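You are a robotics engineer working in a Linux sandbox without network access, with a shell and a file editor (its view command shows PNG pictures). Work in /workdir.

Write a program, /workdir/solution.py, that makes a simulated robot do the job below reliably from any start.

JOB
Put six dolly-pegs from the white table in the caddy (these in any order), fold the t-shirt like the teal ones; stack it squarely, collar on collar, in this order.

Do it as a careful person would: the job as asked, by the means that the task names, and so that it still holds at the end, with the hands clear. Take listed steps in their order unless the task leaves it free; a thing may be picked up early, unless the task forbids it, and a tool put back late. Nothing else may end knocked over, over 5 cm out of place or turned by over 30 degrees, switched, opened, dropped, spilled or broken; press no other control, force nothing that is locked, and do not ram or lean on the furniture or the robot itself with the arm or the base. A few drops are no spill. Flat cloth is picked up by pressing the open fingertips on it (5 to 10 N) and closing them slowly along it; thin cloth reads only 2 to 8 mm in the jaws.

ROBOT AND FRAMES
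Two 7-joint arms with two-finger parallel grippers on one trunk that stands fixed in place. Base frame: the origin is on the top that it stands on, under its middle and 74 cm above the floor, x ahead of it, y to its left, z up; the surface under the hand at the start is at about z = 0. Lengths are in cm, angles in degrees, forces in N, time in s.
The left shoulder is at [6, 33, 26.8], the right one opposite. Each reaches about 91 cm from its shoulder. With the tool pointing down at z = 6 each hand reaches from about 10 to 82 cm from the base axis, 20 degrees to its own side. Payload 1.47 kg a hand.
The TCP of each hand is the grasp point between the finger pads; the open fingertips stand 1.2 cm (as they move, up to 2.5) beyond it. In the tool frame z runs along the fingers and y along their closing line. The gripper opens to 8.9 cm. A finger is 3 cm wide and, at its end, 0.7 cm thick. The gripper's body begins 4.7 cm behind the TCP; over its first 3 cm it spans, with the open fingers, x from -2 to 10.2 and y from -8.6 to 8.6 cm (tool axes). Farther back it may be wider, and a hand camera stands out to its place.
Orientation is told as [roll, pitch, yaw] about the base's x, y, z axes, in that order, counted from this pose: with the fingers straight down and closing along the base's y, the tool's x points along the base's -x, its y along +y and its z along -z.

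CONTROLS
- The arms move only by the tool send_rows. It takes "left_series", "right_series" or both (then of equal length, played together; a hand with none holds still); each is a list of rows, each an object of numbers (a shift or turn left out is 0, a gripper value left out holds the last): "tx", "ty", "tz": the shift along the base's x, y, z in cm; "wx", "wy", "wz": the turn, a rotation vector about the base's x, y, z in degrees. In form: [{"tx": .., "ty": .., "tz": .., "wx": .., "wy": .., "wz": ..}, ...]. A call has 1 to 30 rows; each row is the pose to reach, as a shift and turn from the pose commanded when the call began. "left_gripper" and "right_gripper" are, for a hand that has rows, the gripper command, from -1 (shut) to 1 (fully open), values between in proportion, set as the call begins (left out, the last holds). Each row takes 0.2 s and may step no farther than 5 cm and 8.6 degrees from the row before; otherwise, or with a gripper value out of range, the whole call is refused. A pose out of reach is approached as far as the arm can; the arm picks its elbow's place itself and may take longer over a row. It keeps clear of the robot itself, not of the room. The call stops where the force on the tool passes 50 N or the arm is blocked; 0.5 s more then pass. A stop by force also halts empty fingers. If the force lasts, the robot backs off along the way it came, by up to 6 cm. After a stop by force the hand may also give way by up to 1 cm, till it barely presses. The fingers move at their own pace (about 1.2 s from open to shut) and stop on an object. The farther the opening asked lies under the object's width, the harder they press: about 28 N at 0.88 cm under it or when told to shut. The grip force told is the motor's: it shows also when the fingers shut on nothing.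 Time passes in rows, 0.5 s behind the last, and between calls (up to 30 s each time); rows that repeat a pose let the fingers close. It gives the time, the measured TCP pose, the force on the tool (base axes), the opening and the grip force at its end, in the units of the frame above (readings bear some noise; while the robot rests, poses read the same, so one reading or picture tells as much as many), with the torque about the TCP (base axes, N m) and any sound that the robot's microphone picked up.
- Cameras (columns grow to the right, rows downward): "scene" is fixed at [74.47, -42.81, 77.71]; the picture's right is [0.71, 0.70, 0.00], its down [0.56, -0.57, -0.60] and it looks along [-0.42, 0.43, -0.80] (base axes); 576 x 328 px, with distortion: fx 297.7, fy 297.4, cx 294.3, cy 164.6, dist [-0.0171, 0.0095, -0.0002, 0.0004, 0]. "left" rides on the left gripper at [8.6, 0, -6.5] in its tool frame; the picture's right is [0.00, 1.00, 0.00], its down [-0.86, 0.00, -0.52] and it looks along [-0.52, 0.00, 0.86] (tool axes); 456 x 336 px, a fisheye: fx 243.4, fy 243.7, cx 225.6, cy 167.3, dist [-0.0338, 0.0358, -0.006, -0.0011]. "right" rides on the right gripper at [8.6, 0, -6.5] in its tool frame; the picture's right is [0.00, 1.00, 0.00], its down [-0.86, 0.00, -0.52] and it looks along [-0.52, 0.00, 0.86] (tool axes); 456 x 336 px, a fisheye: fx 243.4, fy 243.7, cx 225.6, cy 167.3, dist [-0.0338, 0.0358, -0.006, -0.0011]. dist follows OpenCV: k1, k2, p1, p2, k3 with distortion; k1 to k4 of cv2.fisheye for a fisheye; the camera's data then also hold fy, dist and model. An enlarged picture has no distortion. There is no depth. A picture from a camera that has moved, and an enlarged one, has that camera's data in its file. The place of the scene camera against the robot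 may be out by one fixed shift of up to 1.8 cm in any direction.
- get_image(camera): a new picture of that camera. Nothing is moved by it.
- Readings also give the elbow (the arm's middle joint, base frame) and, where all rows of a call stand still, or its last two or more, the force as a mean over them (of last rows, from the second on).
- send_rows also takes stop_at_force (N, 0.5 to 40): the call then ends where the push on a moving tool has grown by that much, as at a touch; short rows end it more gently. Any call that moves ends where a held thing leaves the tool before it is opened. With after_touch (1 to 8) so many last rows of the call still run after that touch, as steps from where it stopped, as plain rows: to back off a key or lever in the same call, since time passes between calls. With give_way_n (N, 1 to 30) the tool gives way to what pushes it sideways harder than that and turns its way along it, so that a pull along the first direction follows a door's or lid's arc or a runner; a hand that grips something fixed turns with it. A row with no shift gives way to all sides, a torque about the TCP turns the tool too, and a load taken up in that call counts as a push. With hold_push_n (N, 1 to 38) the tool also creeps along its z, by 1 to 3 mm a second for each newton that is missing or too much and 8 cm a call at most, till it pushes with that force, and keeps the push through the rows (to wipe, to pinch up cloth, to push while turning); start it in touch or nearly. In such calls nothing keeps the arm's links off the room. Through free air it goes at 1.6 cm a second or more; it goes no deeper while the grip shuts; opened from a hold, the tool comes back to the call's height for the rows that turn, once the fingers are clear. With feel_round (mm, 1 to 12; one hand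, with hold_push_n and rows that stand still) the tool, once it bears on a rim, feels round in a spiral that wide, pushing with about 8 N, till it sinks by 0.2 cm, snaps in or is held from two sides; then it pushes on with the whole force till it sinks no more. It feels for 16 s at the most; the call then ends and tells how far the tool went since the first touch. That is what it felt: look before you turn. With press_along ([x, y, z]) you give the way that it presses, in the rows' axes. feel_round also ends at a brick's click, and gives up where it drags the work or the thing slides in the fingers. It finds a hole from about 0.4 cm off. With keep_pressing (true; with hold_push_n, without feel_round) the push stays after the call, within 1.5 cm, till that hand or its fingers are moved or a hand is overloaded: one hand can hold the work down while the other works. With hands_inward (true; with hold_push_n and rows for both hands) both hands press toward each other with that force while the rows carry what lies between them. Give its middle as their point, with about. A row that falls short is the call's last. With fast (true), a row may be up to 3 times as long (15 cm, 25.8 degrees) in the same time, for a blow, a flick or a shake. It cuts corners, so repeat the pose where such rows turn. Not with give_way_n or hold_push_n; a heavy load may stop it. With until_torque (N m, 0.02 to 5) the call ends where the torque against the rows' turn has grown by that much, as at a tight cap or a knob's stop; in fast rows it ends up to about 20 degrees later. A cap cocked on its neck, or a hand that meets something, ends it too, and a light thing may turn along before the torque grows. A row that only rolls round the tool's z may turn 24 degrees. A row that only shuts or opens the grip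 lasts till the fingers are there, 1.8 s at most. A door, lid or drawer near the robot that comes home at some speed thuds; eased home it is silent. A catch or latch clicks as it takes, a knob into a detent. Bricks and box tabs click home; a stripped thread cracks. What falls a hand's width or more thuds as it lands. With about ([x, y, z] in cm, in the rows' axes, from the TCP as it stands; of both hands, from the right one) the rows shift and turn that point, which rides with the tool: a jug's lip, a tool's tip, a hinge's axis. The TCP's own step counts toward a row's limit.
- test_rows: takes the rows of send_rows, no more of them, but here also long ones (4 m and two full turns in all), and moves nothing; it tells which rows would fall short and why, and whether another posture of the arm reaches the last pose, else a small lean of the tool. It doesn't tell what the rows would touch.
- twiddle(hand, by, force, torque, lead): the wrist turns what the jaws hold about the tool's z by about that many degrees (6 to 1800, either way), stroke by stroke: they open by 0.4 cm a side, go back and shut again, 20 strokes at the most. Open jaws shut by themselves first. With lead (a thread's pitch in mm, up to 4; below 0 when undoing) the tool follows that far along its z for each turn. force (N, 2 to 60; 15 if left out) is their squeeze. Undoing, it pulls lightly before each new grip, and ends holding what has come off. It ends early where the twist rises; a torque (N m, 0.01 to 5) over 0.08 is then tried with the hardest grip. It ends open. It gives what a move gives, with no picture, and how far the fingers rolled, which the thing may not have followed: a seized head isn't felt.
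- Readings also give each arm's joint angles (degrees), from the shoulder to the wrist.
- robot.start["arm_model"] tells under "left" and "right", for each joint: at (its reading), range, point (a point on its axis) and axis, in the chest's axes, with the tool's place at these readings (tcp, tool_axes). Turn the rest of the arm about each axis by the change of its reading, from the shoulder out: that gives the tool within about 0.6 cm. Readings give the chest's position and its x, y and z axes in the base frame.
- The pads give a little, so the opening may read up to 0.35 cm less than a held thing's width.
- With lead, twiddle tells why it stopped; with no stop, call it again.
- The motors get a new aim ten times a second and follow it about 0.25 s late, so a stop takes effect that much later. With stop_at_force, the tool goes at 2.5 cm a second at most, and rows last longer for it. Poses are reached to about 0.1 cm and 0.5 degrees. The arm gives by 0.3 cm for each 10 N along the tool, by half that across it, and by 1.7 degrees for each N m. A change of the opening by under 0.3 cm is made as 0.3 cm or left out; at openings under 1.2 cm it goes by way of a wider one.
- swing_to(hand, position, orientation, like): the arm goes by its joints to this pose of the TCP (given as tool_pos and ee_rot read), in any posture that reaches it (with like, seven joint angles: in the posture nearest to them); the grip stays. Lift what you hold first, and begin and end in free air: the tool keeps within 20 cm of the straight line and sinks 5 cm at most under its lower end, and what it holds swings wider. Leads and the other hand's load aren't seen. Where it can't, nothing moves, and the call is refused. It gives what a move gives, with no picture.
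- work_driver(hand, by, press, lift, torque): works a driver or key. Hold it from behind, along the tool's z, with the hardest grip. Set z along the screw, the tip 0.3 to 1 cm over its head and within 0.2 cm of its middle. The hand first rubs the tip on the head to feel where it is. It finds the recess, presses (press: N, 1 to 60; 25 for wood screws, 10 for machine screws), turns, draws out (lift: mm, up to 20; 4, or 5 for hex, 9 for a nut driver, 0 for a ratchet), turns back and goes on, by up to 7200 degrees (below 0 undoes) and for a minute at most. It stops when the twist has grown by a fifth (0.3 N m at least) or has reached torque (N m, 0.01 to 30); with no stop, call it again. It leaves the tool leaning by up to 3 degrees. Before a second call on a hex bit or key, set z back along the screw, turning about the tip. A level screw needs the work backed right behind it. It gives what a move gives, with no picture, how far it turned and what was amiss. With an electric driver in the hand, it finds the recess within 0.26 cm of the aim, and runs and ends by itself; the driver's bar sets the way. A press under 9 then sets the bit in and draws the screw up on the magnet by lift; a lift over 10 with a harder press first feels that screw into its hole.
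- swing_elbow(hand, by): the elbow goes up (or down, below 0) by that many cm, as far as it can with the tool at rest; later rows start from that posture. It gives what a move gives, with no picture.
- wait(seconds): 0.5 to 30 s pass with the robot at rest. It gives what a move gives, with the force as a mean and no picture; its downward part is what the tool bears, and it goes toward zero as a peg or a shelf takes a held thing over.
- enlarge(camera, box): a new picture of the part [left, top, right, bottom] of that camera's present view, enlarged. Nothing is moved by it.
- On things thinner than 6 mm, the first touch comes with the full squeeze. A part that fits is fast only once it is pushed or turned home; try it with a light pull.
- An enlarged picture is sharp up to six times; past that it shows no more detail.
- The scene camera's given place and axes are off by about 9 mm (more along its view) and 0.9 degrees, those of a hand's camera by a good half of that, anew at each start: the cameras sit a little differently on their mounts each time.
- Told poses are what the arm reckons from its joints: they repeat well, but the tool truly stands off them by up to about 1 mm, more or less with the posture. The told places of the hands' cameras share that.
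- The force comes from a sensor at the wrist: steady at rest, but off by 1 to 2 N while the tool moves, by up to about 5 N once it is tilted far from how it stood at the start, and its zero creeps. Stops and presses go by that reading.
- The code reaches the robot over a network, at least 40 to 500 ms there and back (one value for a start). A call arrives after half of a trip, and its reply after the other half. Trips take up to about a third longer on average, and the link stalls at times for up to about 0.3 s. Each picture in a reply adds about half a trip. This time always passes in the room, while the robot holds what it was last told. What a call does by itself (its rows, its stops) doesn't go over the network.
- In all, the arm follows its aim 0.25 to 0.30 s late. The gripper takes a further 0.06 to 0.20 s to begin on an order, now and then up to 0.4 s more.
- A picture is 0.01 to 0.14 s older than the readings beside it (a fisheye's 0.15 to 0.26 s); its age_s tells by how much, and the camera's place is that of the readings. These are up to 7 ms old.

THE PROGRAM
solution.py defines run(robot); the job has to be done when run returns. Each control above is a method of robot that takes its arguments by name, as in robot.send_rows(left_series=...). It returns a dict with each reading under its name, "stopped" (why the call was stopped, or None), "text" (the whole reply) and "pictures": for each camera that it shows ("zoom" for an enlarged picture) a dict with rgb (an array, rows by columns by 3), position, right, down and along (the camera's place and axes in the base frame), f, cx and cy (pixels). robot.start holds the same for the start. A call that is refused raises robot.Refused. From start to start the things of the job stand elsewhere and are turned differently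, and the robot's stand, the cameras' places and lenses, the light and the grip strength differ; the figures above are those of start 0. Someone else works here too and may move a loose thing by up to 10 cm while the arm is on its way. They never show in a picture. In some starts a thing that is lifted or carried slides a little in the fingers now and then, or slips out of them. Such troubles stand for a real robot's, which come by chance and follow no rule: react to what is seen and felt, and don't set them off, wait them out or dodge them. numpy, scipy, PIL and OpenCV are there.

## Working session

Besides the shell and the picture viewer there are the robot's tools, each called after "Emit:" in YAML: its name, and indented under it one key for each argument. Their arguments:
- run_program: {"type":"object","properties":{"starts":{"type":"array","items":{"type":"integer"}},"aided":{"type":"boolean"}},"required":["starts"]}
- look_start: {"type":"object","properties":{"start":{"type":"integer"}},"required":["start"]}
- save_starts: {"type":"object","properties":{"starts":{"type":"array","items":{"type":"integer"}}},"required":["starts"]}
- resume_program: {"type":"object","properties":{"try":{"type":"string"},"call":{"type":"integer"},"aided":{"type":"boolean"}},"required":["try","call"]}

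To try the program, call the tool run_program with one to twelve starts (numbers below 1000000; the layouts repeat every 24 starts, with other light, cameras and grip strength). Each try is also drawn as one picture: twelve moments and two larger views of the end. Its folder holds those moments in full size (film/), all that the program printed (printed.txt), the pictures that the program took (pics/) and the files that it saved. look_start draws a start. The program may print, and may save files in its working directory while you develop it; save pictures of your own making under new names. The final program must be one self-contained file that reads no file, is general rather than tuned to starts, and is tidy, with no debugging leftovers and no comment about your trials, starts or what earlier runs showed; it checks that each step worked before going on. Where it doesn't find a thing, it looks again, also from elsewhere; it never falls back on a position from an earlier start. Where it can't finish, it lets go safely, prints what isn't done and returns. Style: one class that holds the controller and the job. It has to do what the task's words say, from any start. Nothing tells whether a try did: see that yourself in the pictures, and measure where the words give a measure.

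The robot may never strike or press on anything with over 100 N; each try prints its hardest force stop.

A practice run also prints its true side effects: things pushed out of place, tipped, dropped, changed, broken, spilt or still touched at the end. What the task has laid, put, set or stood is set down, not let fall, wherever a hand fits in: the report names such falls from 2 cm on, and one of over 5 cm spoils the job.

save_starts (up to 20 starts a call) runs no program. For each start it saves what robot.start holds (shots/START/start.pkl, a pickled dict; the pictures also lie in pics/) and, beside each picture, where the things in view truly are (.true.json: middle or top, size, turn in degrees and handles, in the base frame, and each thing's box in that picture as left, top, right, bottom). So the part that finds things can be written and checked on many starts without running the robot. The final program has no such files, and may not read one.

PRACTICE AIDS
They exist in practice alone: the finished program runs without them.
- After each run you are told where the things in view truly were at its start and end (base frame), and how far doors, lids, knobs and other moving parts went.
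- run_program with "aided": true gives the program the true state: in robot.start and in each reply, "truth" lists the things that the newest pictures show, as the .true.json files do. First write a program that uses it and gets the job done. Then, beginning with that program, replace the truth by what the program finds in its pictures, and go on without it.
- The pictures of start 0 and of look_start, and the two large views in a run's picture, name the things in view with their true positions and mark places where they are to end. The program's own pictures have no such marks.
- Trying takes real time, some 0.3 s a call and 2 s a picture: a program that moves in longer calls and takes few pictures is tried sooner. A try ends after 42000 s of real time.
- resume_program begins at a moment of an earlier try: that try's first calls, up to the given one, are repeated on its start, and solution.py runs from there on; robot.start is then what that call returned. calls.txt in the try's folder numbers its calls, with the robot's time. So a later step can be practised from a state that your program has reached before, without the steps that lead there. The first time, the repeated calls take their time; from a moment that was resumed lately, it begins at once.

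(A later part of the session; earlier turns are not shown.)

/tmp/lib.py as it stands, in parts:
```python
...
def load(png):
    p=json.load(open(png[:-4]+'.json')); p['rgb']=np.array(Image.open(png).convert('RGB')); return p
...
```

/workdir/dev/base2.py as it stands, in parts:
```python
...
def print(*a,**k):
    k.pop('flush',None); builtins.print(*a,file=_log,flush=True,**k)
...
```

View /tmp/o.png

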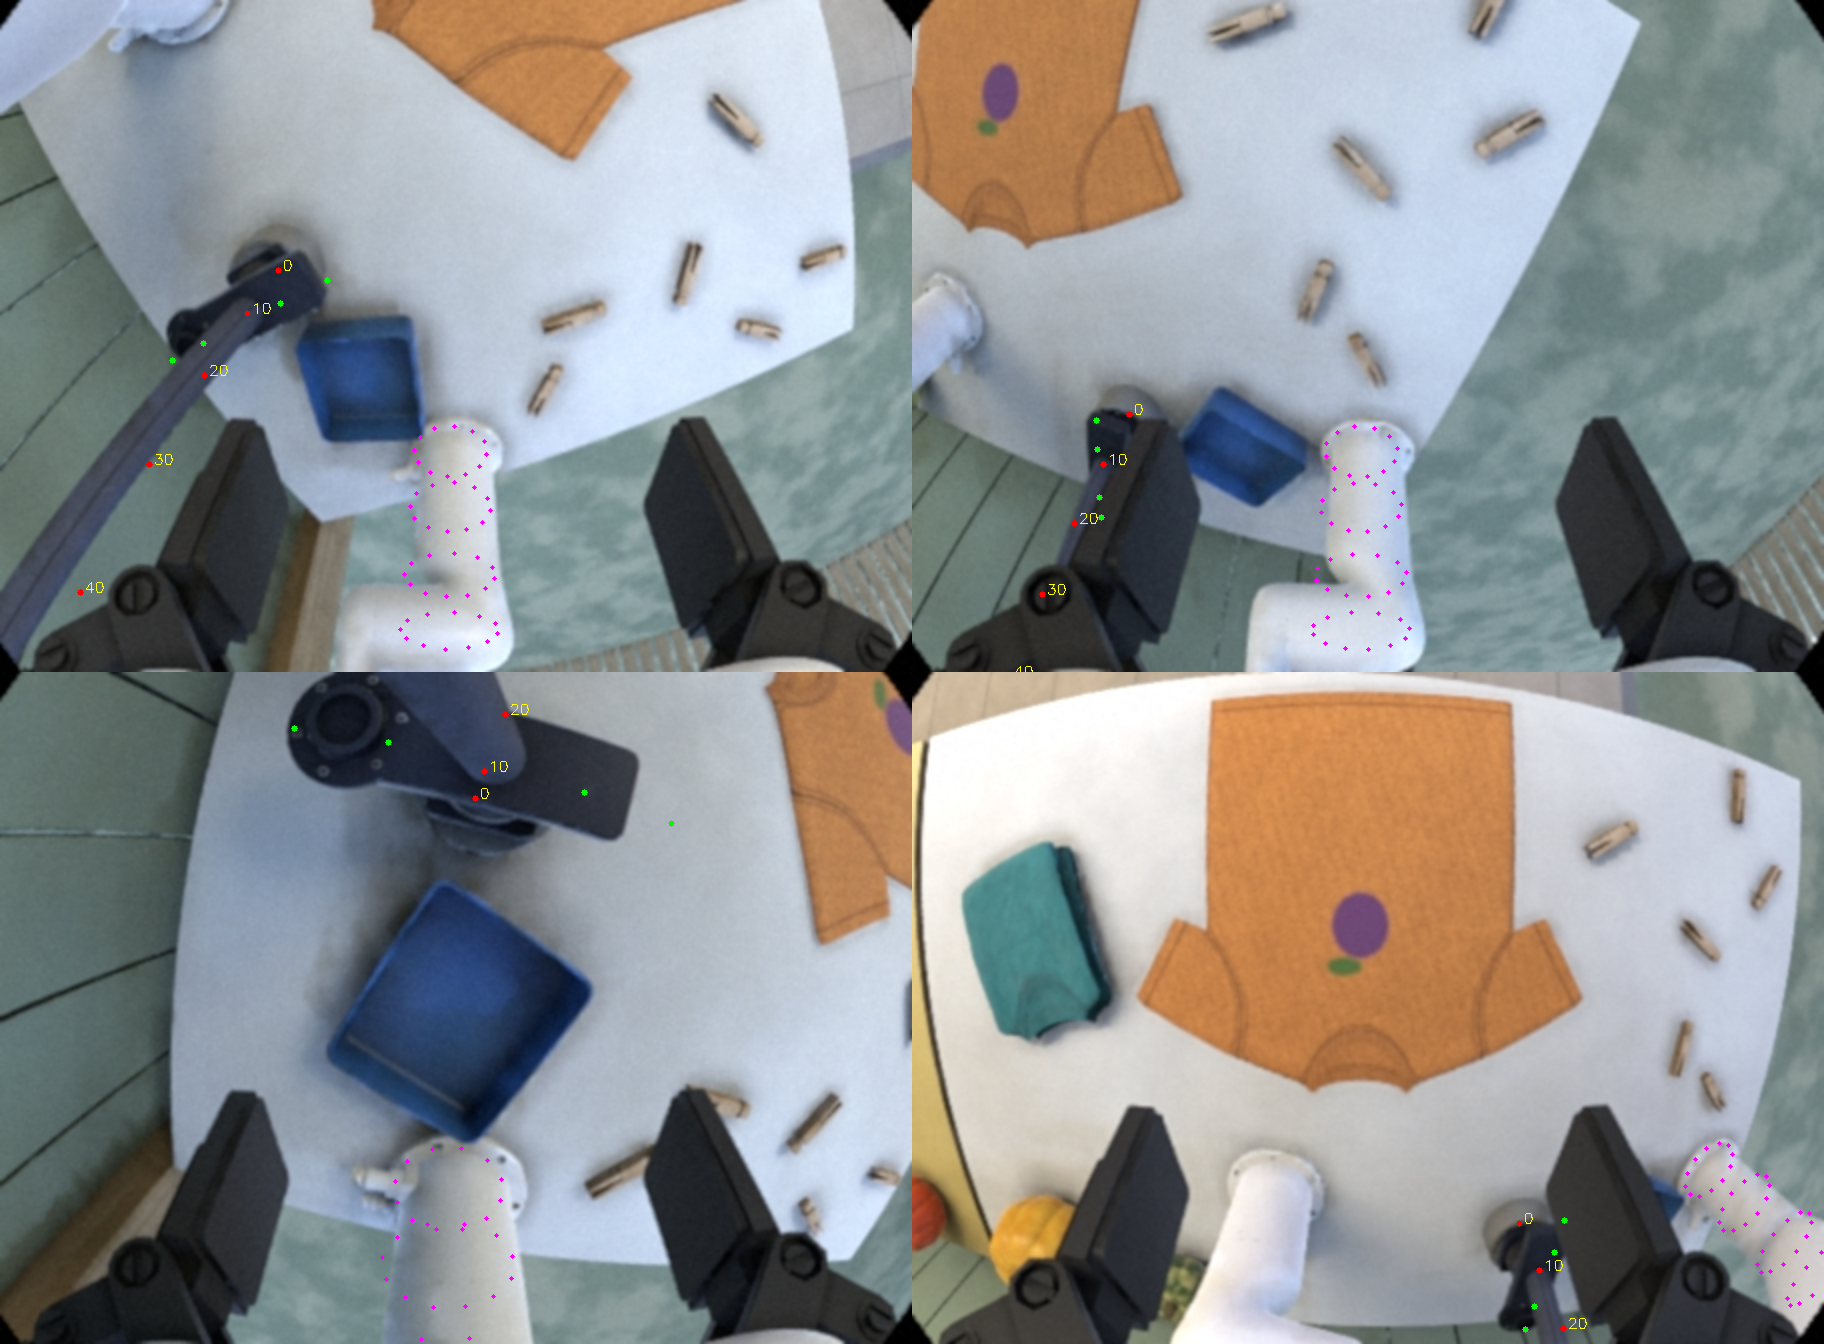

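```bash
mkdir -p /workdir/src; cd /workdir/src; cat > 1_head.py <<'EOF'
"""Puts the dolly-pegs in the caddy, folds the t-shirt and stacks it on the teal pile.

Lengths are in cm and angles in degrees, in the base frame. A pose is
[x, y, z, yaw, pitch, roll] of the point between a hand's fingertips; at a positive
pitch the wrist leans away from the hand's camera. A place is [x, y, heading] on the
table; a garment's heading runs from its collar to its other end.

The shirt is folded with both hands in two moves. Lifted along one side and laid down
in a zigzag, it becomes a strip with both sides tucked under. Lifted across its middle
and laid onto the pile, the strip is halved. The right hand cannot reach the pile, so
the pile is slid nearer for this and slid back afterwards.
"""

from itertools import product
from types import SimpleNamespace

import cv2
import numpy as np
from scipy.optimize import least_squares
from scipy.spatial import cKDTree
from scipy.spatial.transform import Rotation

LEFT, RIGHT = HANDS = ("left", "right")
OTHER = {LEFT: RIGHT, RIGHT: LEFT}
SIDE = {LEFT: 1, RIGHT: -1}

TOOL_DOWN = np.diag([-1.0, 1.0, -1.0])  # tool axes when the fingers point straight down
TIP = 2.5  # fingertips beyond the TCP
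FULL_OPENING = 8.9
CAMERA = np.array([8.6, 0.0, -9.0])  # from the fingertips, in tool axes
CLEAR_ROWS = 198  # picture rows that the fingers never cover
ELBOW_LIMIT = -8.0  # the elbows stay ahead of this x, off the wall behind the robot

# The hand as balls: x, y, z from the fingertips in tool axes, and radius.
HAND_BALLS = np.array([
    [0, 0, -3, 2.6], [0, 3, -9, 3.2], [0, -3, -9, 3.2], [0, 2.3, -14, 3.5],
    [0, -2.3, -14, 3.5], [-4.5, 0, -13, 2.8], [8.6, 0, -9.5, 2.8], [0, 0, -21, 4.5],
    [0, 0, -28, 4.5]])

PEG_COUNT = 6
PEG_LENGTH, PEG_WIDTH = 7.6, 1.6
CADDY_HEIGHT, CADDY_FLOOR = 5.0, 0.4
PILE_HEIGHT = 4.2


def unit(angle):
    """The unit vector of a heading, or one for each of many."""
    return np.stack([np.cos(np.radians(angle)), np.sin(np.radians(angle))], -1)


def bearing(vector):
    return np.degrees(np.arctan2(vector[..., 1], vector[..., 0]))


def wrap(angle, period=360):
    return (angle + period / 2) % period - period / 2


def beside(place, along, across=0.0):
    """The point that lies so far along and to the left of a place's heading."""
    heading = place[..., 2]
    return (place[..., :2] + np.expand_dims(along, -1) * unit(heading)
            + np.expand_dims(across, -1) * unit(heading + 90))


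def relative(place, points):
    """Points as distances along and to the left of a place's heading."""
    offset, heading = points - place[..., :2], place[..., 2]
    return np.stack([(offset * unit(heading)).sum(-1), (offset * unit(heading + 90)).sum(-1)], -1)


def corners(place, size):
    return beside(place[..., None, :], size[0] / 2 * np.array([1, 1, -1, -1]),
                  size[1] / 2 * np.array([1, -1, -1, 1]))


def gap(place, size, points):
    """How far points lie outside a rectangle; negative inside it."""
    beyond = np.abs(relative(place, points)) - np.asarray(size) / 2
    return np.linalg.norm(np.maximum(beyond, 0), axis=-1) + np.minimum(beyond.max(-1), 0)


def pose(xy, z, yaw, pitch=0.0, roll=0.0):
    """One pose, or an array of them if the arguments are arrays."""
    xy = np.asarray(xy, float)
    return np.stack(np.broadcast_arrays(xy[..., 0], xy[..., 1], z, yaw, pitch, roll), -1)


def turn_of(poses):
    return Rotation.from_euler("ZXY", poses[..., [3, 5, 4]], degrees=True)


def tcp_of(poses):
    return poses[..., :3] + turn_of(poses).apply([0, 0, TIP])


def raised(poses, height):
    return poses + [0, 0, height, 0, 0, 0]


def withdrawn(poses, distance):
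    """Poses drawn back along the fingers."""
    back = turn_of(poses).apply([0, 0, distance])
    return poses + np.concatenate([back, np.zeros_like(back)], -1)


class Laundry:
    """The controller and the job. A step that cannot be done raises RuntimeError."""

    def __init__(self, robot):
        self.robot = robot
        self.now = robot.start
        self.arms = {}
        for hand in HANDS:
            arm = {key: np.array(value, float) for key, value in robot.start["arm_model"][hand].items()}
            for key in ("point", "tcp"):
                arm[key] += robot.start["chest position"]
            self.arms[hand] = SimpleNamespace(**arm)
        self.base = {hand: self.arms[hand].point[0, :2] for hand in HANDS}
        # The arms' columns and the trunk as balls.
        self.posts = np.array(
            [[*self.base[hand], z, 5.0] for hand in HANDS for z in range(2, 31, 4)]
            + [[0, 0, z, 2.5] for z in range(12, 70, 3)]
            + [[0, 0, 2, 4.5], [0, 0, 6, 4.5], [5, 0, 10.5, 3], [-5, 0, 10.5, 3.5]])
        self.mount = {hand: np.zeros(6) for hand in HANDS}
        self.parked = set()
        self.seen = {}
        self.pegs = []
        self.pegs_in = 0
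        self.pile_home = None

EOF
cat > 2_arm.py <<'EOF'
    # ---------------------------------------------------------------- kinematics

    def chain(self, hand, angles):
        """Joint points, joint axes, TCP and tool axes for rows of joint angles."""
        arm = self.arms[hand]
        turn, shift = np.tile(np.eye(3), (len(angles), 1, 1)), np.zeros(3)
        points, axes = [], []
        for point, axis, change in zip(arm.point, arm.axis, (angles - arm.at).T):
            points.append(turn @ point + shift)
            axes.append(turn @ axis)
            turn = turn @ Rotation.from_rotvec(np.outer(np.radians(change), axis)).as_matrix()
            shift = points[-1] - turn @ point
        return np.stack(points, 1), np.stack(axes, 1), turn @ arm.tcp + shift, turn @ arm.tool_axes.T

    def postures(self, hand, poses):
        """Elbow-up joint angles for rows of poses, and by how much each misses its pose."""
        arm = self.arms[hand]
        goal, goal_axes = tcp_of(poses), turn_of(poses).as_matrix() @ TOOL_DOWN
        azimuth = bearing(withdrawn(poses, 25)[:, :2] - self.base[hand])
        sense = np.sign(arm.axis[0, 2])
        angles = np.tile([0.0, 0, 0, 110, 0, 70, 0], (len(poses), 1))
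        angles[:, 0] = sense * azimuth
        angles[:, 6] = sense * wrap(180 + azimuth - poses[:, 3])
        for _ in range(14):
            points, axes, tcp, tool = self.chain(hand, angles)
            twist = Rotation.from_matrix(goal_axes @ tool.transpose(0, 2, 1)).as_rotvec()
            error = np.hstack([goal - tcp, 20 * twist])
            slopes = np.concatenate([np.cross(axes, tcp[:, None] - points), 20 * axes], 2)
            slopes[:, 2] = 0
            step = np.linalg.solve(slopes @ slopes.transpose(0, 2, 1) + np.eye(7),
                                   slopes @ error[..., None])[..., 0]
            step /= np.maximum(1, np.abs(step).max(1, keepdims=True) / 0.4)
            angles = np.clip(angles + np.degrees(step), *arm.range.T)
        return angles, np.linalg.norm(error, axis=1)

    def body(self, hand, angles):
        """An arm as balls, from the upper arm to the fingers."""
        points, _, tcp, tool = self.chain(hand, angles)
        links = [points[:, 1] * 0.5 + points[:, 2] * 0.5, points[:, 2]]
        links += [points[:, 3] * (1 - part) + points[:, 4] * part for part in np.linspace(0, 1, 6)]
        balls = tcp[:, None] + (HAND_BALLS[:, :3] + [0, 0, TIP]) @ tool.transpose(0, 2, 1)
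        radii = np.r_[7, 7, 7, 7, 6, 5, 5, 5, HAND_BALLS[:, 3]]
        return np.concatenate([np.stack(links, 1), balls], 1), radii

    def ease(self, ways):
        """The room in cm that poses leave to the arms' limits, the robot itself and the wall.

        ways holds an array of poses for one hand or, of equal shape, for both.
        """
        rooms, bodies = [], []
        for hand, poses in ways.items():
            angles, miss = self.postures(hand, poses.reshape(-1, 6))
            balls, radii = self.body(hand, angles)
            low, high = self.arms[hand].range.T
            to_posts = np.linalg.norm(balls[:, 5:, None] - self.posts[:, :3], axis=3)
            rooms += [np.where(miss > 0.2, -miss, np.inf),
                      (np.minimum(angles - low, high - angles).min(1) - 3) / 3,
                      (angles[:, 3] - 40) / 4,
                      balls[:, 1, 0] - ELBOW_LIMIT,
                      (to_posts - radii[5:, None] - self.posts[:, 3]).min((1, 2))]
            bodies.append(balls)
        if len(bodies) == 2:
            apart = np.linalg.norm(bodies[0][:, :, None] - bodies[1][:, None], axis=3)
            rooms.append((apart - radii - radii[:, None]).min((1, 2)) + 3)
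        return np.min(rooms, 0).reshape(poses.shape[:-1])

    # -------------------------------------------------------------------- motion

    def pose_of(self, hand):
        turn = Rotation.from_euler("xyz", self.now[hand + "_ee_rot"], degrees=True)
        yaw, roll, pitch = turn.as_euler("ZXY", degrees=True)
        return np.r_[self.now[hand + "_tool_pos"] - turn.apply([0, 0, TIP]), yaw, pitch, roll]

    def opening(self, hand):
        return self.now[hand + "_gripper_width"]

    def send(self, rows, opening=None, **options):
        for hand, series in rows.items():
            options[hand + "_series"] = series
            if opening is not None:
                options[hand + "_gripper"] = float(2 * opening / FULL_OPENING - 1)
            self.parked.discard(hand)
        self.now = self.robot.send_rows(**options)
        return not self.now["stopped"]

    def grip(self, hands, opening, rows=1, **options):
        self.send({hand: [{}] * rows for hand in hands}, opening, **options)

    def move(self, ways, step=4.0, **options):
        """Moves hands in straight lines through their poses; False if the move was stopped."""
        paths = {}
        for hand, way in ways.items():
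            paths[hand] = np.vstack([self.pose_of(hand), way])
            paths[hand][:, 3] = np.unwrap(paths[hand][:, 3], period=360)
        legs = np.diff(list(paths.values()), axis=1)
        counts = np.maximum(np.linalg.norm(legs[..., :3], axis=2) / step,
                            np.linalg.norm(legs[..., 3:], axis=2) / 6)
        marks = np.r_[0, np.cumsum(np.maximum(np.ceil(counts.max(0)), 1))]
        for first in range(0, int(marks[-1]), 30):
            ticks = np.arange(first, min(first + 30, marks[-1]) + 1)
            rows = {}
            for hand, path in paths.items():
                poses = np.column_stack([np.interp(ticks, marks, column) for column in path.T])
                tcp, turn = tcp_of(poses), turn_of(poses)
                shifts = np.hstack([tcp[1:] - tcp[0], (turn[1:] * turn[0].inv()).as_rotvec(degrees=True)])
                rows[hand] = [dict(zip(("tx", "ty", "tz", "wx", "wy", "wz"), map(float, shift)))
                              for shift in shifts]
            if not self.send(rows, **options):
                return False
        return True

    def swing(self, hand, goal):
        """Takes a hand through free air to a pose; False if it did not get there."""
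        height = self.pose_of(hand)[2]
        if height < 9:
            self.move({hand: withdrawn(self.pose_of(hand), 11 - height)})
        angles, _ = self.postures(hand, goal[None])
        try:
            self.now = self.robot.swing_to(
                hand=hand, position=tcp_of(goal).tolist(), like=angles[0].tolist(),
                orientation=turn_of(goal).as_euler("xyz", degrees=True).tolist())
        except self.robot.Refused:
            return False
        self.parked.discard(hand)
        return np.linalg.norm(self.pose_of(hand)[:3] - goal[:3]) < 1.5

    def park(self, hand):
        """Puts a hand up and out to its own side."""
        if hand not in self.parked:
            azimuth = 40 * SIDE[hand]
            if self.swing(hand, pose(self.base[hand] + 38 * unit(azimuth), 28, 180 + azimuth)):
                self.parked.add(hand)

    def go_alone(self, hand, goal):
        self.park(OTHER[hand])
        return self.swing(hand, goal)

EOF
cat > 3_eye.py <<'EOF'
    # -------------------------------------------------------------------- vision

    def picture(self, hand):
        picture = self.robot.get_image(camera=hand)["pictures"][hand]
        return self.classify(hand, picture)

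    @staticmethod
    def classify(hand, picture):
        """Adds a mask for each kind of thing, at twice the size, by its colour against the table's."""
        rgb = cv2.GaussianBlur(cv2.resize(picture["rgb"].astype(np.float32), None, fx=2, fy=2), (0, 0), 1.4)
        sample = rgb[::6, ::6].reshape(-1, 3)
        grey = sample[sample.min(1) > 0.72 * sample.max(1)]
        white = np.median(grey[grey.sum(1) >= 0.8 * np.percentile(grey.sum(1), 95)], 0)
        tone = np.log((rgb + 4) / (white + 4))
        red, blue, light = tone[..., 0] - tone[..., 1], tone[..., 2] - tone[..., 1], tone.mean(2)
        shirt = (red > 0.19) & (red - blue > 0.44)
        vivid = cv2.dilate((red - blue > 0.72).astype(np.uint8), np.ones((11, 11))) > 0
        masks = {
            "shirt": shirt,
            "print": (red > 0.25) & (blue > -0.1),
            "pile": (red < -0.28) & (blue < 0.2) & (blue > -0.15),
            "caddy": (red < -0.17) & (blue > 0.22) & (blue - red > 0.42),
            "peg": (red > 0.04) & (blue < -0.05) & (red - blue > 0.15) & (light > -1.1) & ~vivid,
            "table": (np.abs(red) < 0.08) & (np.abs(blue) < 0.12) & (light > -0.55)}
        return dict(picture, hand=hand, **{kind: mask.astype(np.uint8) for kind, mask in masks.items()})

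    def on_plane(self, picture, pixels, z, mount=None):
        """Where the rays through mask pixels meet the level z."""
        mount = self.mount[picture["hand"]] if mount is None else mount
        axes = np.array([picture["right"], picture["down"], picture["along"]], float).T
        eye = picture["position"] + axes @ mount[:3]
        axes = axes @ Rotation.from_rotvec(mount[3:], degrees=True).as_matrix()
        flat = (pixels / 2 - 0.25 - [picture["cx"], picture["cy"]]) / [picture["f"], picture["fy"]]
        radius = np.linalg.norm(flat, axis=1) + 1e-9
        slopes = np.linspace(0, 1.3, 200)
        slope = np.interp(radius, slopes * np.polyval([*picture["dist"][::-1], 1], slopes ** 2), slopes)
        rays = np.column_stack([flat * (np.sin(slope) / radius)[:, None], np.cos(slope)]) @ axes.T
        return eye[:2] + rays[:, :2] * (z - eye[2]) / np.minimum(rays[:, 2:], -0.05)

    def blobs(self, picture, kind, z, least, most):
        """Patches of one kind whose area at the level z lies between least and most."""
        mask = cv2.morphologyEx(picture[kind], cv2.MORPH_CLOSE, np.ones((5, 5)))
        for contour in cv2.findContours(mask, cv2.RETR_EXTERNAL, cv2.CHAIN_APPROX_NONE)[0]:
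            if len(contour) < 30:
                continue
            pixels = contour[:, 0]
            outline = self.on_plane(picture, pixels, z)
            moments = cv2.moments(outline.astype(np.float32))
            if least < moments["m00"] < most:
                whole = (pixels.min() > 2 and pixels[:, 0].max() < mask.shape[1] - 3
                         and pixels[:, 1].max() < 2 * CLEAR_ROWS)
                yield SimpleNamespace(
                    pixels=pixels, outline=outline, area=moments["m00"], whole=whole,
                    centre=np.array([moments["m10"], moments["m01"]]) / moments["m00"])

    def fit_box(self, picture, blob, bottom, top):
        """Gives a blob the place and size (length, width) of the upright box that it shows."""
        layers = [self.on_plane(picture, blob.pixels, z) for z in (top, bottom)]
        _, (first, second), angle = cv2.minAreaRect(layers[0].astype(np.float32))
        frame = np.array([0, 0, wrap(angle + 90 * (second > first), 180)])
        layers = relative(frame, np.array(layers))
        low, high = layers.min(1).max(0), layers.max(1).min(0)
        blob.place = np.r_[beside(frame, *(low + high) / 2), frame[2]]
        blob.size = high - low
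        return blob

    def spot_peg(self, picture):
        """Peg-sized wooden things with bare table around them."""
        for blob in self.blobs(picture, "peg", PEG_WIDTH / 2, 4, 24):
            self.fit_box(picture, blob, 0.4, 1.3)
            patch = cv2.fillConvexPoly(np.zeros_like(picture["peg"]), cv2.convexHull(blob.pixels), 1)
            reach = int(0.3 * np.sqrt(patch.sum())) + 3
            inner = cv2.dilate(patch, np.ones((3, 3)), iterations=reach)
            ring = cv2.dilate(inner, np.ones((3, 3)), iterations=reach) > inner
            if (abs(blob.size[0] - PEG_LENGTH) < 1.6 and blob.size[1] < 2.8
                    and picture["table"][ring].mean() > 0.5):
                yield blob

    def spot_caddy(self, picture):
        for blob in self.blobs(picture, "caddy", CADDY_HEIGHT, 90, 400):
            yield self.fit_box(picture, blob, 0.5, CADDY_HEIGHT)

    def spot_pile(self, picture):
        """The pile; its collar end is the one with a notch."""
        for blob in self.blobs(picture, "pile", PILE_HEIGHT, 250, 700):
            self.fit_box(picture, blob, 1.0, PILE_HEIGHT - 0.5)
            along, across = relative(blob.place, blob.outline).T
            middle = along[np.abs(across) < 2]
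            if (along.max() - middle.max()) - (middle.min() - along.min()) > 0.6:
                blob.place[2] += 180
            yield blob

    def spot_shirt(self, picture):
        """The spread shirt: its heading is its line of symmetry, away from the sleeves."""
        for blob in self.blobs(picture, "shirt", 0.3, 1000, 3000):
            outline = cKDTree(blob.outline)

            def mismatch(heading):
                frame = np.r_[blob.centre, heading]
                along, across = relative(frame, blob.outline[::4]).T
                return outline.query(beside(frame, along, -across))[0].mean()

            heading = min(np.arange(-90, 90, 4), key=mismatch)
            frame = np.r_[blob.centre, min(heading + np.arange(-3, 3, 0.2), key=mismatch)]
            along, across = relative(frame, blob.outline).T
            if along[np.abs(across) > 0.9 * across.max()].mean() > 0:
                frame[2] += 180
                along, across = -along, -across
            blob.place = np.r_[beside(frame, (along.min() + along.max()) / 2), frame[2]]
            blob.size = np.array([np.ptp(along), np.ptp(across)])
            blob.skew = mismatch(frame[2])
            yield blob

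    def spot_strip(self, picture):
        for blob in self.blobs(picture, "shirt", 1.0, 450, 1400):
            yield self.fit_box(picture, blob, 0.8, 1.2)

    def spot_print(self, picture):
        return self.blobs(picture, "print", 0.4, 15, 45)

    def viewpoints(self, hand, target, height, turn=180, aside=0.0):
        """Reachable poses that show a point of the table, the most nearly overhead first.

        turn is the hand's yaw from the arm's own direction; aside is how far, in camera
        heights, the camera stands to one side of the point.
        """
        azimuth = bearing(target - self.base[hand])
        yaw = azimuth + turn
        out, lower, tilt = np.array(list(product(np.arange(-28, 29, 4), (1, 0.85, 0.7), (0, -8)))).T
        eye = target + np.outer(out, unit(azimuth)) + aside * height * unit(yaw + 90)
        ahead = (target - eye) @ unit(yaw)
        pitch = 17 + tilt - np.degrees(np.arctan2(ahead, height * lower))
        poses = pose(eye, height * lower, yaw, pitch)
        poses[:, :3] -= turn_of(poses).apply(TOOL_DOWN @ CAMERA)
        usable = (self.ease({hand: poses}) > 0.5) & (poses[:, 2] > 9) & (np.abs(out) < 0.9 * height)
        order = np.argsort(np.abs(out) + 40 * (1 - lower) - tilt / 2)
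        return poses[order[usable[order]]]

    def look(self, hand, target, height, **options):
        """A picture of a point of the table, or None if the hand cannot get one."""
        if self.opening(hand) < FULL_OPENING - 1 and not self.holds_peg(hand):
            self.grip([hand], FULL_OPENING)
        for viewpoint in self.viewpoints(hand, target, height, **options)[:3]:
            if self.go_alone(hand, viewpoint):
                return self.picture(hand)
        return None

    @staticmethod
    def nearest(blobs, point, within):
        near = [blob for blob in blobs if np.linalg.norm(blob.centre - point) < within]
        return min(near, key=lambda blob: np.linalg.norm(blob.centre - point), default=None)

    def measure(self, kind, near, height, hand=LEFT):
        """Looks from above at a thing expected near a point until it is seen whole."""
        for eye, turn, scale in ((hand, 180, 1), (hand, 180, 1.1), (hand, 140, 1.2),
                                 (OTHER[hand], 180, 1.1), (hand, 220, 1.2), (OTHER[hand], 140, 1.2)):
            picture = self.look(eye, near, height * scale, turn=turn)
            blob = picture and self.nearest(getattr(self, "spot_" + kind)(picture), near, 22)
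            if blob:
                near = blob.centre
                if blob.whole:
                    self.seen[kind] = blob
                    return blob
        raise RuntimeError(f"the {kind} could not be seen")

    def calibrate(self, hand):
        """Finds how a hand's camera sits on its mount from several views of the shirt's print."""
        target, sights = self.seen["print"].centre, []
        for turn, height, aside in ((100, 21, 0), (110, 42, 0.4), (180, 42, -0.4),
                                    (180, 21, 0.4), (260, 21, -0.2), (250, 42, 0.2)):
            picture = self.look(hand, target, height, turn=turn, aside=aside)
            blob = picture and self.nearest(self.spot_print(picture), target, 5)
            if blob and blob.whole:
                sights.append((picture, blob))
        if len(sights) >= 3:
            self.mount[hand] = self.fit_mount(sights)

    def fit_mount(self, sights):
        def residuals(mount):
            centres = []
            for picture, blob in sights:
                outline = self.on_plane(picture, blob.pixels, 0.4, mount)
                after = np.roll(outline, 1, 0)
                weights = outline[:, 0] * after[:, 1] - outline[:, 1] * after[:, 0]
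                centres.append(weights @ (outline + after) / (3 * weights.sum()))
            return np.r_[(centres - np.mean(centres, 0)).ravel() / 0.08, mount / 0.35]

        return least_squares(residuals, np.zeros(6), loss="soft_l1", f_scale=2).x

EOF
cat > /tmp/t.py <<'EOF'
import glob,pickle,time
for f in('1_head','2_arm','3_eye'): src=(src if f!='1_head' else '')+open(f'/workdir/src/{f}.py').read()
exec(src)
np.set_printoptions(precision=2,suppress=True,linewidth=200)
for d in sorted(glob.glob('/workdir/runs/010_*')):
    T,V,st=pickle.load(open(d+'/data.pkl','rb')); J=Laundry(SimpleNamespace(start=st))
    P=[(tag,J.classify(h,p)) for tag,h,p in V]; print('==',d[-8:])
    sh=[t for t in T if 'orange' in t['name']][0]; oc=np.array(sh['own_corners'])[:,:2]; neck=np.array(sh['neck'][:2]); hem=(oc[0]+oc[1])/2; yaw=bearing(hem-neck); F=np.r_[neck,yaw]
    for h in HANDS:
        S=[(p,b) for tag,p in P if tag=='calib' and p['hand']==h for b in J.spot_print(p) if b.whole]
        c0=np.array([b.centre for p,b in S]); J.mount[h]=J.fit_mount(S)
        c1=np.array([b.centre for tag,p in P if tag=='calib' and p['hand']==h for b in J.spot_print(p) if b.whole])
        print(' ',h,len(S),J.mount[h],'sd',c0.std(0),c1.std(0),'print',relative(F,c1.mean(0)))
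    pile=max([t for t in T if 'teal' in t['name']],key=lambda t:t['centre'][2]); PF=np.r_[pile['centre'][:2],pile['yaw']-90]
    cad=[t for t in T if t['name']=='caddy' and 'centre' in t][0]; CF=np.r_[cad['centre'][:2],cad['yaw']]
    pegs=np.array([[*t['centre'][:2],t['yaw']+90] for t in T if 'peg' in t['name']]); errs=[]; found=set(); fp=[]
    for tag,p in P:
        if tag=='shirt':
            for b in J.spot_shirt(p): print('  shirt',b.whole,relative(F,b.place[:2]),round(b.place[2]-yaw,2),b.size,round(b.skew,2),round(b.area))
        if tag=='pile':
            for b in J.spot_pile(p): print('  pile',b.whole,relative(PF,b.place[:2]),round(b.place[2]-PF[2],2),b.size)
        if tag in('caddy','rsurvey'):
            errs+=[(tag[0],*relative(CF,b.place[:2]).round(1).tolist(),round(float(wrap(b.place[2]-CF[2],180))),*b.size.round(1).tolist()) for b in J.spot_caddy(p) if b.whole]
        if tag in('rsurvey','peg','lsurvey'):
            for b in J.spot_peg(p):
                i=np.linalg.norm(pegs[:,:2]-b.place[:2],axis=1).argmin(); e=relative(pegs[i],b.place[:2])
                if np.abs(e).max()>2: fp.append((tag,b.place.round(),b.whole))
                else:
                    found.add(i)
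                    if tag=='peg' and b.whole: print('  peg',e,round(wrap(b.place[2]-pegs[i,2],180),1),b.size,end=';')
    print('\n  caddy',errs); print('  found',len(found),'of',len(pegs),'fp',fp)
EOF
time python3 /tmp/t.py 2>&1 | cut -c1-330
```

```text
== 0_start0
  left 6 [ 0.    0.55 -0.72  0.23 -0.37 -0.19] sd [0.41 0.24] [0.05 0.05] print [17.51  0.06]
  right 5 [ 0.16  0.33 -0.2  -0.51 -0.05  0.2 ] sd [0.46 0.34] [0.02 0.04] print [17.5  -0.01]
  pile True [0.15 0.05] 1.17 [21.62 17.77]
  shirt False [21.1  0.2] -0.13 [44.61 51.41] 0.06 1564
  peg [-0.03  0.01] 0.3 [7.62 1.76];  peg [0.02 0.04] -0.5 [7.55 1.75];  peg [ 0.03 -0.01] 0.9 [7.54 1.86];  peg [-0.01  0.03] 0.5 [7.62 1.77];
  caddy [('r', 0.1, -0.2, 0, 14.5, 12.9), ('r', -0.1, -0.1, 0, 14.2, 12.4), ('c', -0.1, -0.1, 0, 14.8, 13.0)]
  found 6 of 6 fp [('lsurvey', array([-17., -40., -16.]), np.False_), ('rsurvey', array([ 51., -42.,  -6.]), np.False_)]
== 0_start1
  left 6 [ 0.37  0.29 -0.35 -0.51  0.01 -0.02] sd [0.3  0.46] [0.03 0.01] print [17.44 -0.08]
  right 5 [ 0.06 -0.14  0.47  0.1   0.35  0.09] sd [0.21 0.34] [0.05 0.03] print [17.42 -0.11]
  pile True [-0.01 -0.17] 0.01 [21.52 17.78]
  shirt False [21.08 -0.03] 0.16 [44.64 51.44] 0.05 1567
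  peg [-0.21  0.13] -0.4 [7.67 1.92];  peg [-0.06 -0.  ] 0.8 [7.67 1.78];  peg [-0.01 -0.  ] 0.0 [7.58 1.87];  peg [-0.01 -0.06] -0.7 [7.59 2.18];
  caddy [('r', 0.1, -0.3, 0, 14.8, 12.5), ('c', 0.0, -0.1, 0, 14.8, 12.8)]
  found 6 of 6 fp [('rsurvey', array([122., -14., -14.]), np.True_), ('rsurvey', array([27., 83., -1.]), np.False_), ('rsurvey', array([  23., -147.,   63.]), np.False_)]
== _start12
  left 6 [-0.07 -0.07 -0.55 -0.31 -0.01 -0.51] sd [0.24 0.16] [0.06 0.04] print [17.36  0.05]
  right 5 [-0.64  0.02  0.54  0.06  0.37 -0.29] sd [0.23 0.45] [0.1  0.04] print [17.43  0.15]
  pile True [ 0.19 -0.02] 0.69 [21.42 17.75]
  shirt False [20.92  0.21] 0.07 [44.61 51.44] 0.06 1562
  peg [-0.05  0.22] -0.2 [7.75 1.84];  peg [0.37 0.19] -0.6 [7.72 1.92];  peg [-0.08 -0.2 ] -1.0 [7.58 1.75];
  caddy [('r', 0.3, -0.1, 0, 14.7, 13.0)]
  found 6 of 6 fp [('rsurvey', array([121., -14., -15.]), np.True_), ('rsurvey', array([25., 84.,  0.]), np.False_)]
== _start13
  left 6 [-0.22 -0.39 -0.56 -0.23 -0.11  0.04] sd [0.23 0.42] [0.03 0.03] print [17.45 -0.08]
  right 6 [ 0.3  -0.01 -1.13  0.02 -0.27  0.41] sd [0.35 0.35] [0.05 0.09] print [17.4 -0. ]
  pile True [-0.01 -0.12] 0.35 [21.4  17.71]
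  shirt False [21.05 -0.35] -0.11 [44.53 51.26] 0.06 1563
  peg [ 0.   -0.07] -0.1 [7.53 1.85];  peg [-0.02 -0.04] 0.3 [7.54 1.73];
  caddy [('r', 0.0, -0.2, -1, 14.9, 12.5), ('c', 0.1, -0.1, 0, 15.0, 12.9)]
  found 6 of 6 fp []
== _start17
  left 6 [-0.35  0.13 -0.53 -0.17 -0.19 -0.25] sd [0.34 0.4 ] [0.02 0.02] print [17.48 -0.1 ]
  right 6 [ 0.19 -0.16 -0.94 -0.35 -0.36 -0.56] sd [0.24 0.32] [0.02 0.06] print [17.46 -0.08]
  pile True [ 0.2  -0.13] 0.45 [21.48 17.82]
  shirt False [21.04 -0.16] -0.01 [44.68 51.36] 0.06 1567
  peg [-0.09 -0.06] -1.2 [7.68 2.04];  peg [-0.04 -0.03] -1.3 [7.63 1.99];  peg [0.16 0.01] 0.3 [7.67 1.74];  peg [-0.05  0.02] -1.1 [7.57 1.81];  peg [0.05 0.01] 1.4 [7.63 1.86];
  caddy [('r', -0.2, -0.1, 0, 14.7, 12.5), ('c', -0.1, -0.1, 0, 14.8, 12.9)]
  found 6 of 6 fp [('rsurvey', array([-10.,  37., -88.]), np.True_)]
== 0_start2
  left 6 [-0.08  0.32 -0.08 -0.81 -0.1  -0.24] sd [0.44 0.56] [0.05 0.05] print [17.38 -0.1 ]
  right 5 [ 0.44  0.02 -0.4   0.05 -0.36 -0.3 ] sd [0.12 0.24] [0.06 0.06] print [17.48 -0.03]
  pile True [ 0.02 -0.2 ] 0.6 [21.43 17.74]
  shirt False [21.    0.01] 0.07 [44.4  51.25] 0.06 1556
  peg [ 0.07 -0.03] 0.0 [7.72 1.92];  peg [ 0.06 -0.04] -0.6 [7.75 1.83];  peg [-0.1   0.24] -0.6 [7.66 2.05];  peg [ 0.12 -0.22] -0.9 [7.63 1.77];  peg [-0.02  0.09] -0.2 [7.61 1.79];
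  caddy [('r', -0.0, 0.1, -1, 14.3, 12.7), ('r', -0.2, 0.1, -1, 14.8, 12.7), ('r', -0.2, -0.0, 0, 14.4, 12.6), ('c', -0.0, 0.0, 0, 14.9, 13.0)]
  found 6 of 6 fp [('rsurvey', array([73.,  6., -7.]), np.False_)]
== _start21
  left 6 [ 0.21  0.44  0.58 -0.12 -0.05 -0.04] sd [0.43 0.47] [0.01 0.01] print [17.45 -0.08]
  right 6 [ 0.28 -0.03 -0.86  0.06  0.09  0.31] sd [0.26 0.39] [0.02 0.04] print [17.4  -0.08]
  pile True [ 0.04 -0.14] 0.33 [21.48 17.83]
  shirt False [20.97 -0.08] 0.07 [44.56 51.37] 0.06 1559
  peg [0.08 0.07] -0.4 [7.6  1.73];  peg [ 0.08 -0.02] 0.5 [7.54 1.67];
  caddy [('r', -0.1, 0.2, 0, 14.5, 12.5), ('r', -0.1, 0.2, 1, 14.6, 12.6), ('c', -0.0, 0.2, 0, 14.9, 13.0)]
  found 6 of 6 fp []
== 0_start3
  left 6 [ 0.11  0.36 -0.99 -0.64 -0.39  0.07] sd [0.46 0.36] [0.03 0.04] print [17.46 -0.06]
  right 4 [ 0.25  0.12 -0.03 -0.15 -0.01 -0.17] sd [0.28 0.08] [0.01 0.02] print [17.51 -0.12]
  pile True [ 0.11 -0.11] 0.27 [21.49 17.69]
  shirt False [21.07 -0.08] 0.07 [44.5  51.22] 0.05 1553
  peg [-0.12  0.19] -0.1 [7.47 2.01];  peg [-0.03  0.  ] -0.1 [7.46 1.9 ];  peg [0.04 0.  ] 0.1 [7.52 1.78];
  caddy [('r', 0.2, 0.1, -1, 14.6, 12.3), ('r', -0.1, 0.1, -1, 14.2, 12.7), ('c', -0.0, 0.0, -1, 14.3, 12.7)]
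  found 6 of 6 fp [('rsurvey', array([ 13., -40.,  15.]), np.False_)]
== 0_start4
  left 6 [ 0.12  0.05 -1.64 -0.28  0.37 -0.08] sd [0.31 0.48] [0.03 0.04] print [17.46  0.03]
  right 5 [ 0.01  0.17 -0.23 -0.02 -0.32 -0.36] sd [0.11 0.35] [0.02 0.02] print [17.56  0.03]
  pile True [ 0.08 -0.09] 0.08 [21.41 17.77]
  shirt False [21.05  0.12] 0.01 [44.48 51.26] 0.06 1554
  peg [-0.12  0.05] -0.2 [7.69 1.81];  peg [-0.06 -0.24] 0.6 [7.71 2.17];  peg [0.16 0.04] 0.5 [7.62 1.76];
  caddy []
  found 6 of 6 fp [('rsurvey', array([112.,  -5., -25.]), np.False_)]
== 0_start5
  left 6 [0.09 0.17 0.44 0.21 0.46 0.  ] sd [0.34 0.27] [0.03 0.02] print [17.5  -0.01]
  right 5 [ 0.24 -0.34  0.65 -0.11  0.06  0.23] sd [0.12 0.43] [0.02 0.03] print [17.45  0.02]
  pile True [ 0.12 -0.06] 1.27 [21.7  17.73]
  shirt False [21.03 -0.03] 0.07 [44.71 51.5 ] 0.06 1570
  peg [-0.01  0.01] -0.4 [7.66 1.83];  peg [0.02 0.13] 0.0 [7.66 1.86];  peg [-0.03  0.04] -0.5 [7.55 1.82];  peg [-0.01  0.01] 0.5 [7.63 1.8 ];
  caddy [('r', -0.0, 0.1, 1, 14.7, 12.6), ('r', 0.1, 0.1, 1, 14.5, 12.7), ('c', -0.0, 0.0, 0, 14.8, 12.9)]
  found 6 of 6 fp [('rsurvey', array([63., 10., 65.]), np.False_)]
== 0_start6
  left 6 [ 0.56 -0.24  0.16 -0.15 -0.09  0.27] sd [0.49 0.22] [0.02 0.02] print [17.48  0.01]
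  right 5 [-0.17 -0.1   0.66  0.03  0.23  0.07] sd [0.15 0.21] [0.03 0.03] print [17.48  0.  ]
  pile True [ 0.03 -0.03] 0.97 [21.55 17.72]
  shirt False [21.13  0.01] 0.05 [44.59 51.36] 0.07 1559
  peg [-0.01  0.07] 1.0 [7.62 1.75];  peg [-0.07  0.03] -0.0 [7.6  1.73];  peg [ 0.02 -0.06] 0.2 [7.65 1.77];
  caddy []
  found 6 of 6 fp [('rsurvey', array([18., 27., 86.]), np.False_), ('rsurvey', array([60.,  9., 63.]), np.False_), ('peg', array([ 12., -40.,  14.]), np.False_)]
== 0_start8
  left 6 [-0.1   0.12  0.66 -0.32  0.5  -0.27] sd [0.23 0.49] [0.06 0.03] print [17.32 -0.08]
  right 5 [-0.44  0.46  0.39 -0.24 -0.22 -0.06] sd [0.46 0.75] [0.02 0.03] print [17.46 -0.03]
  pile True [-0.02 -0.34] 0.54 [21.39 17.72]
  shirt False [20.78  0.2 ] -0.04 [44.56 51.29] 0.08 1556
  peg [-0.03  0.38] -1.5 [7.78 2.16];  peg [0.08 0.22] 0.3 [7.57 2.33];  peg [-0.1   0.17] -0.7 [7.68 1.99];
  caddy []
  found 6 of 6 fp [('rsurvey', array([  3., -30.,  17.]), np.False_), ('rsurvey', array([  4.,  46., -24.]), np.False_)]
real	0m10.495s
user	0m9.704s
sys	0m0.626s
```

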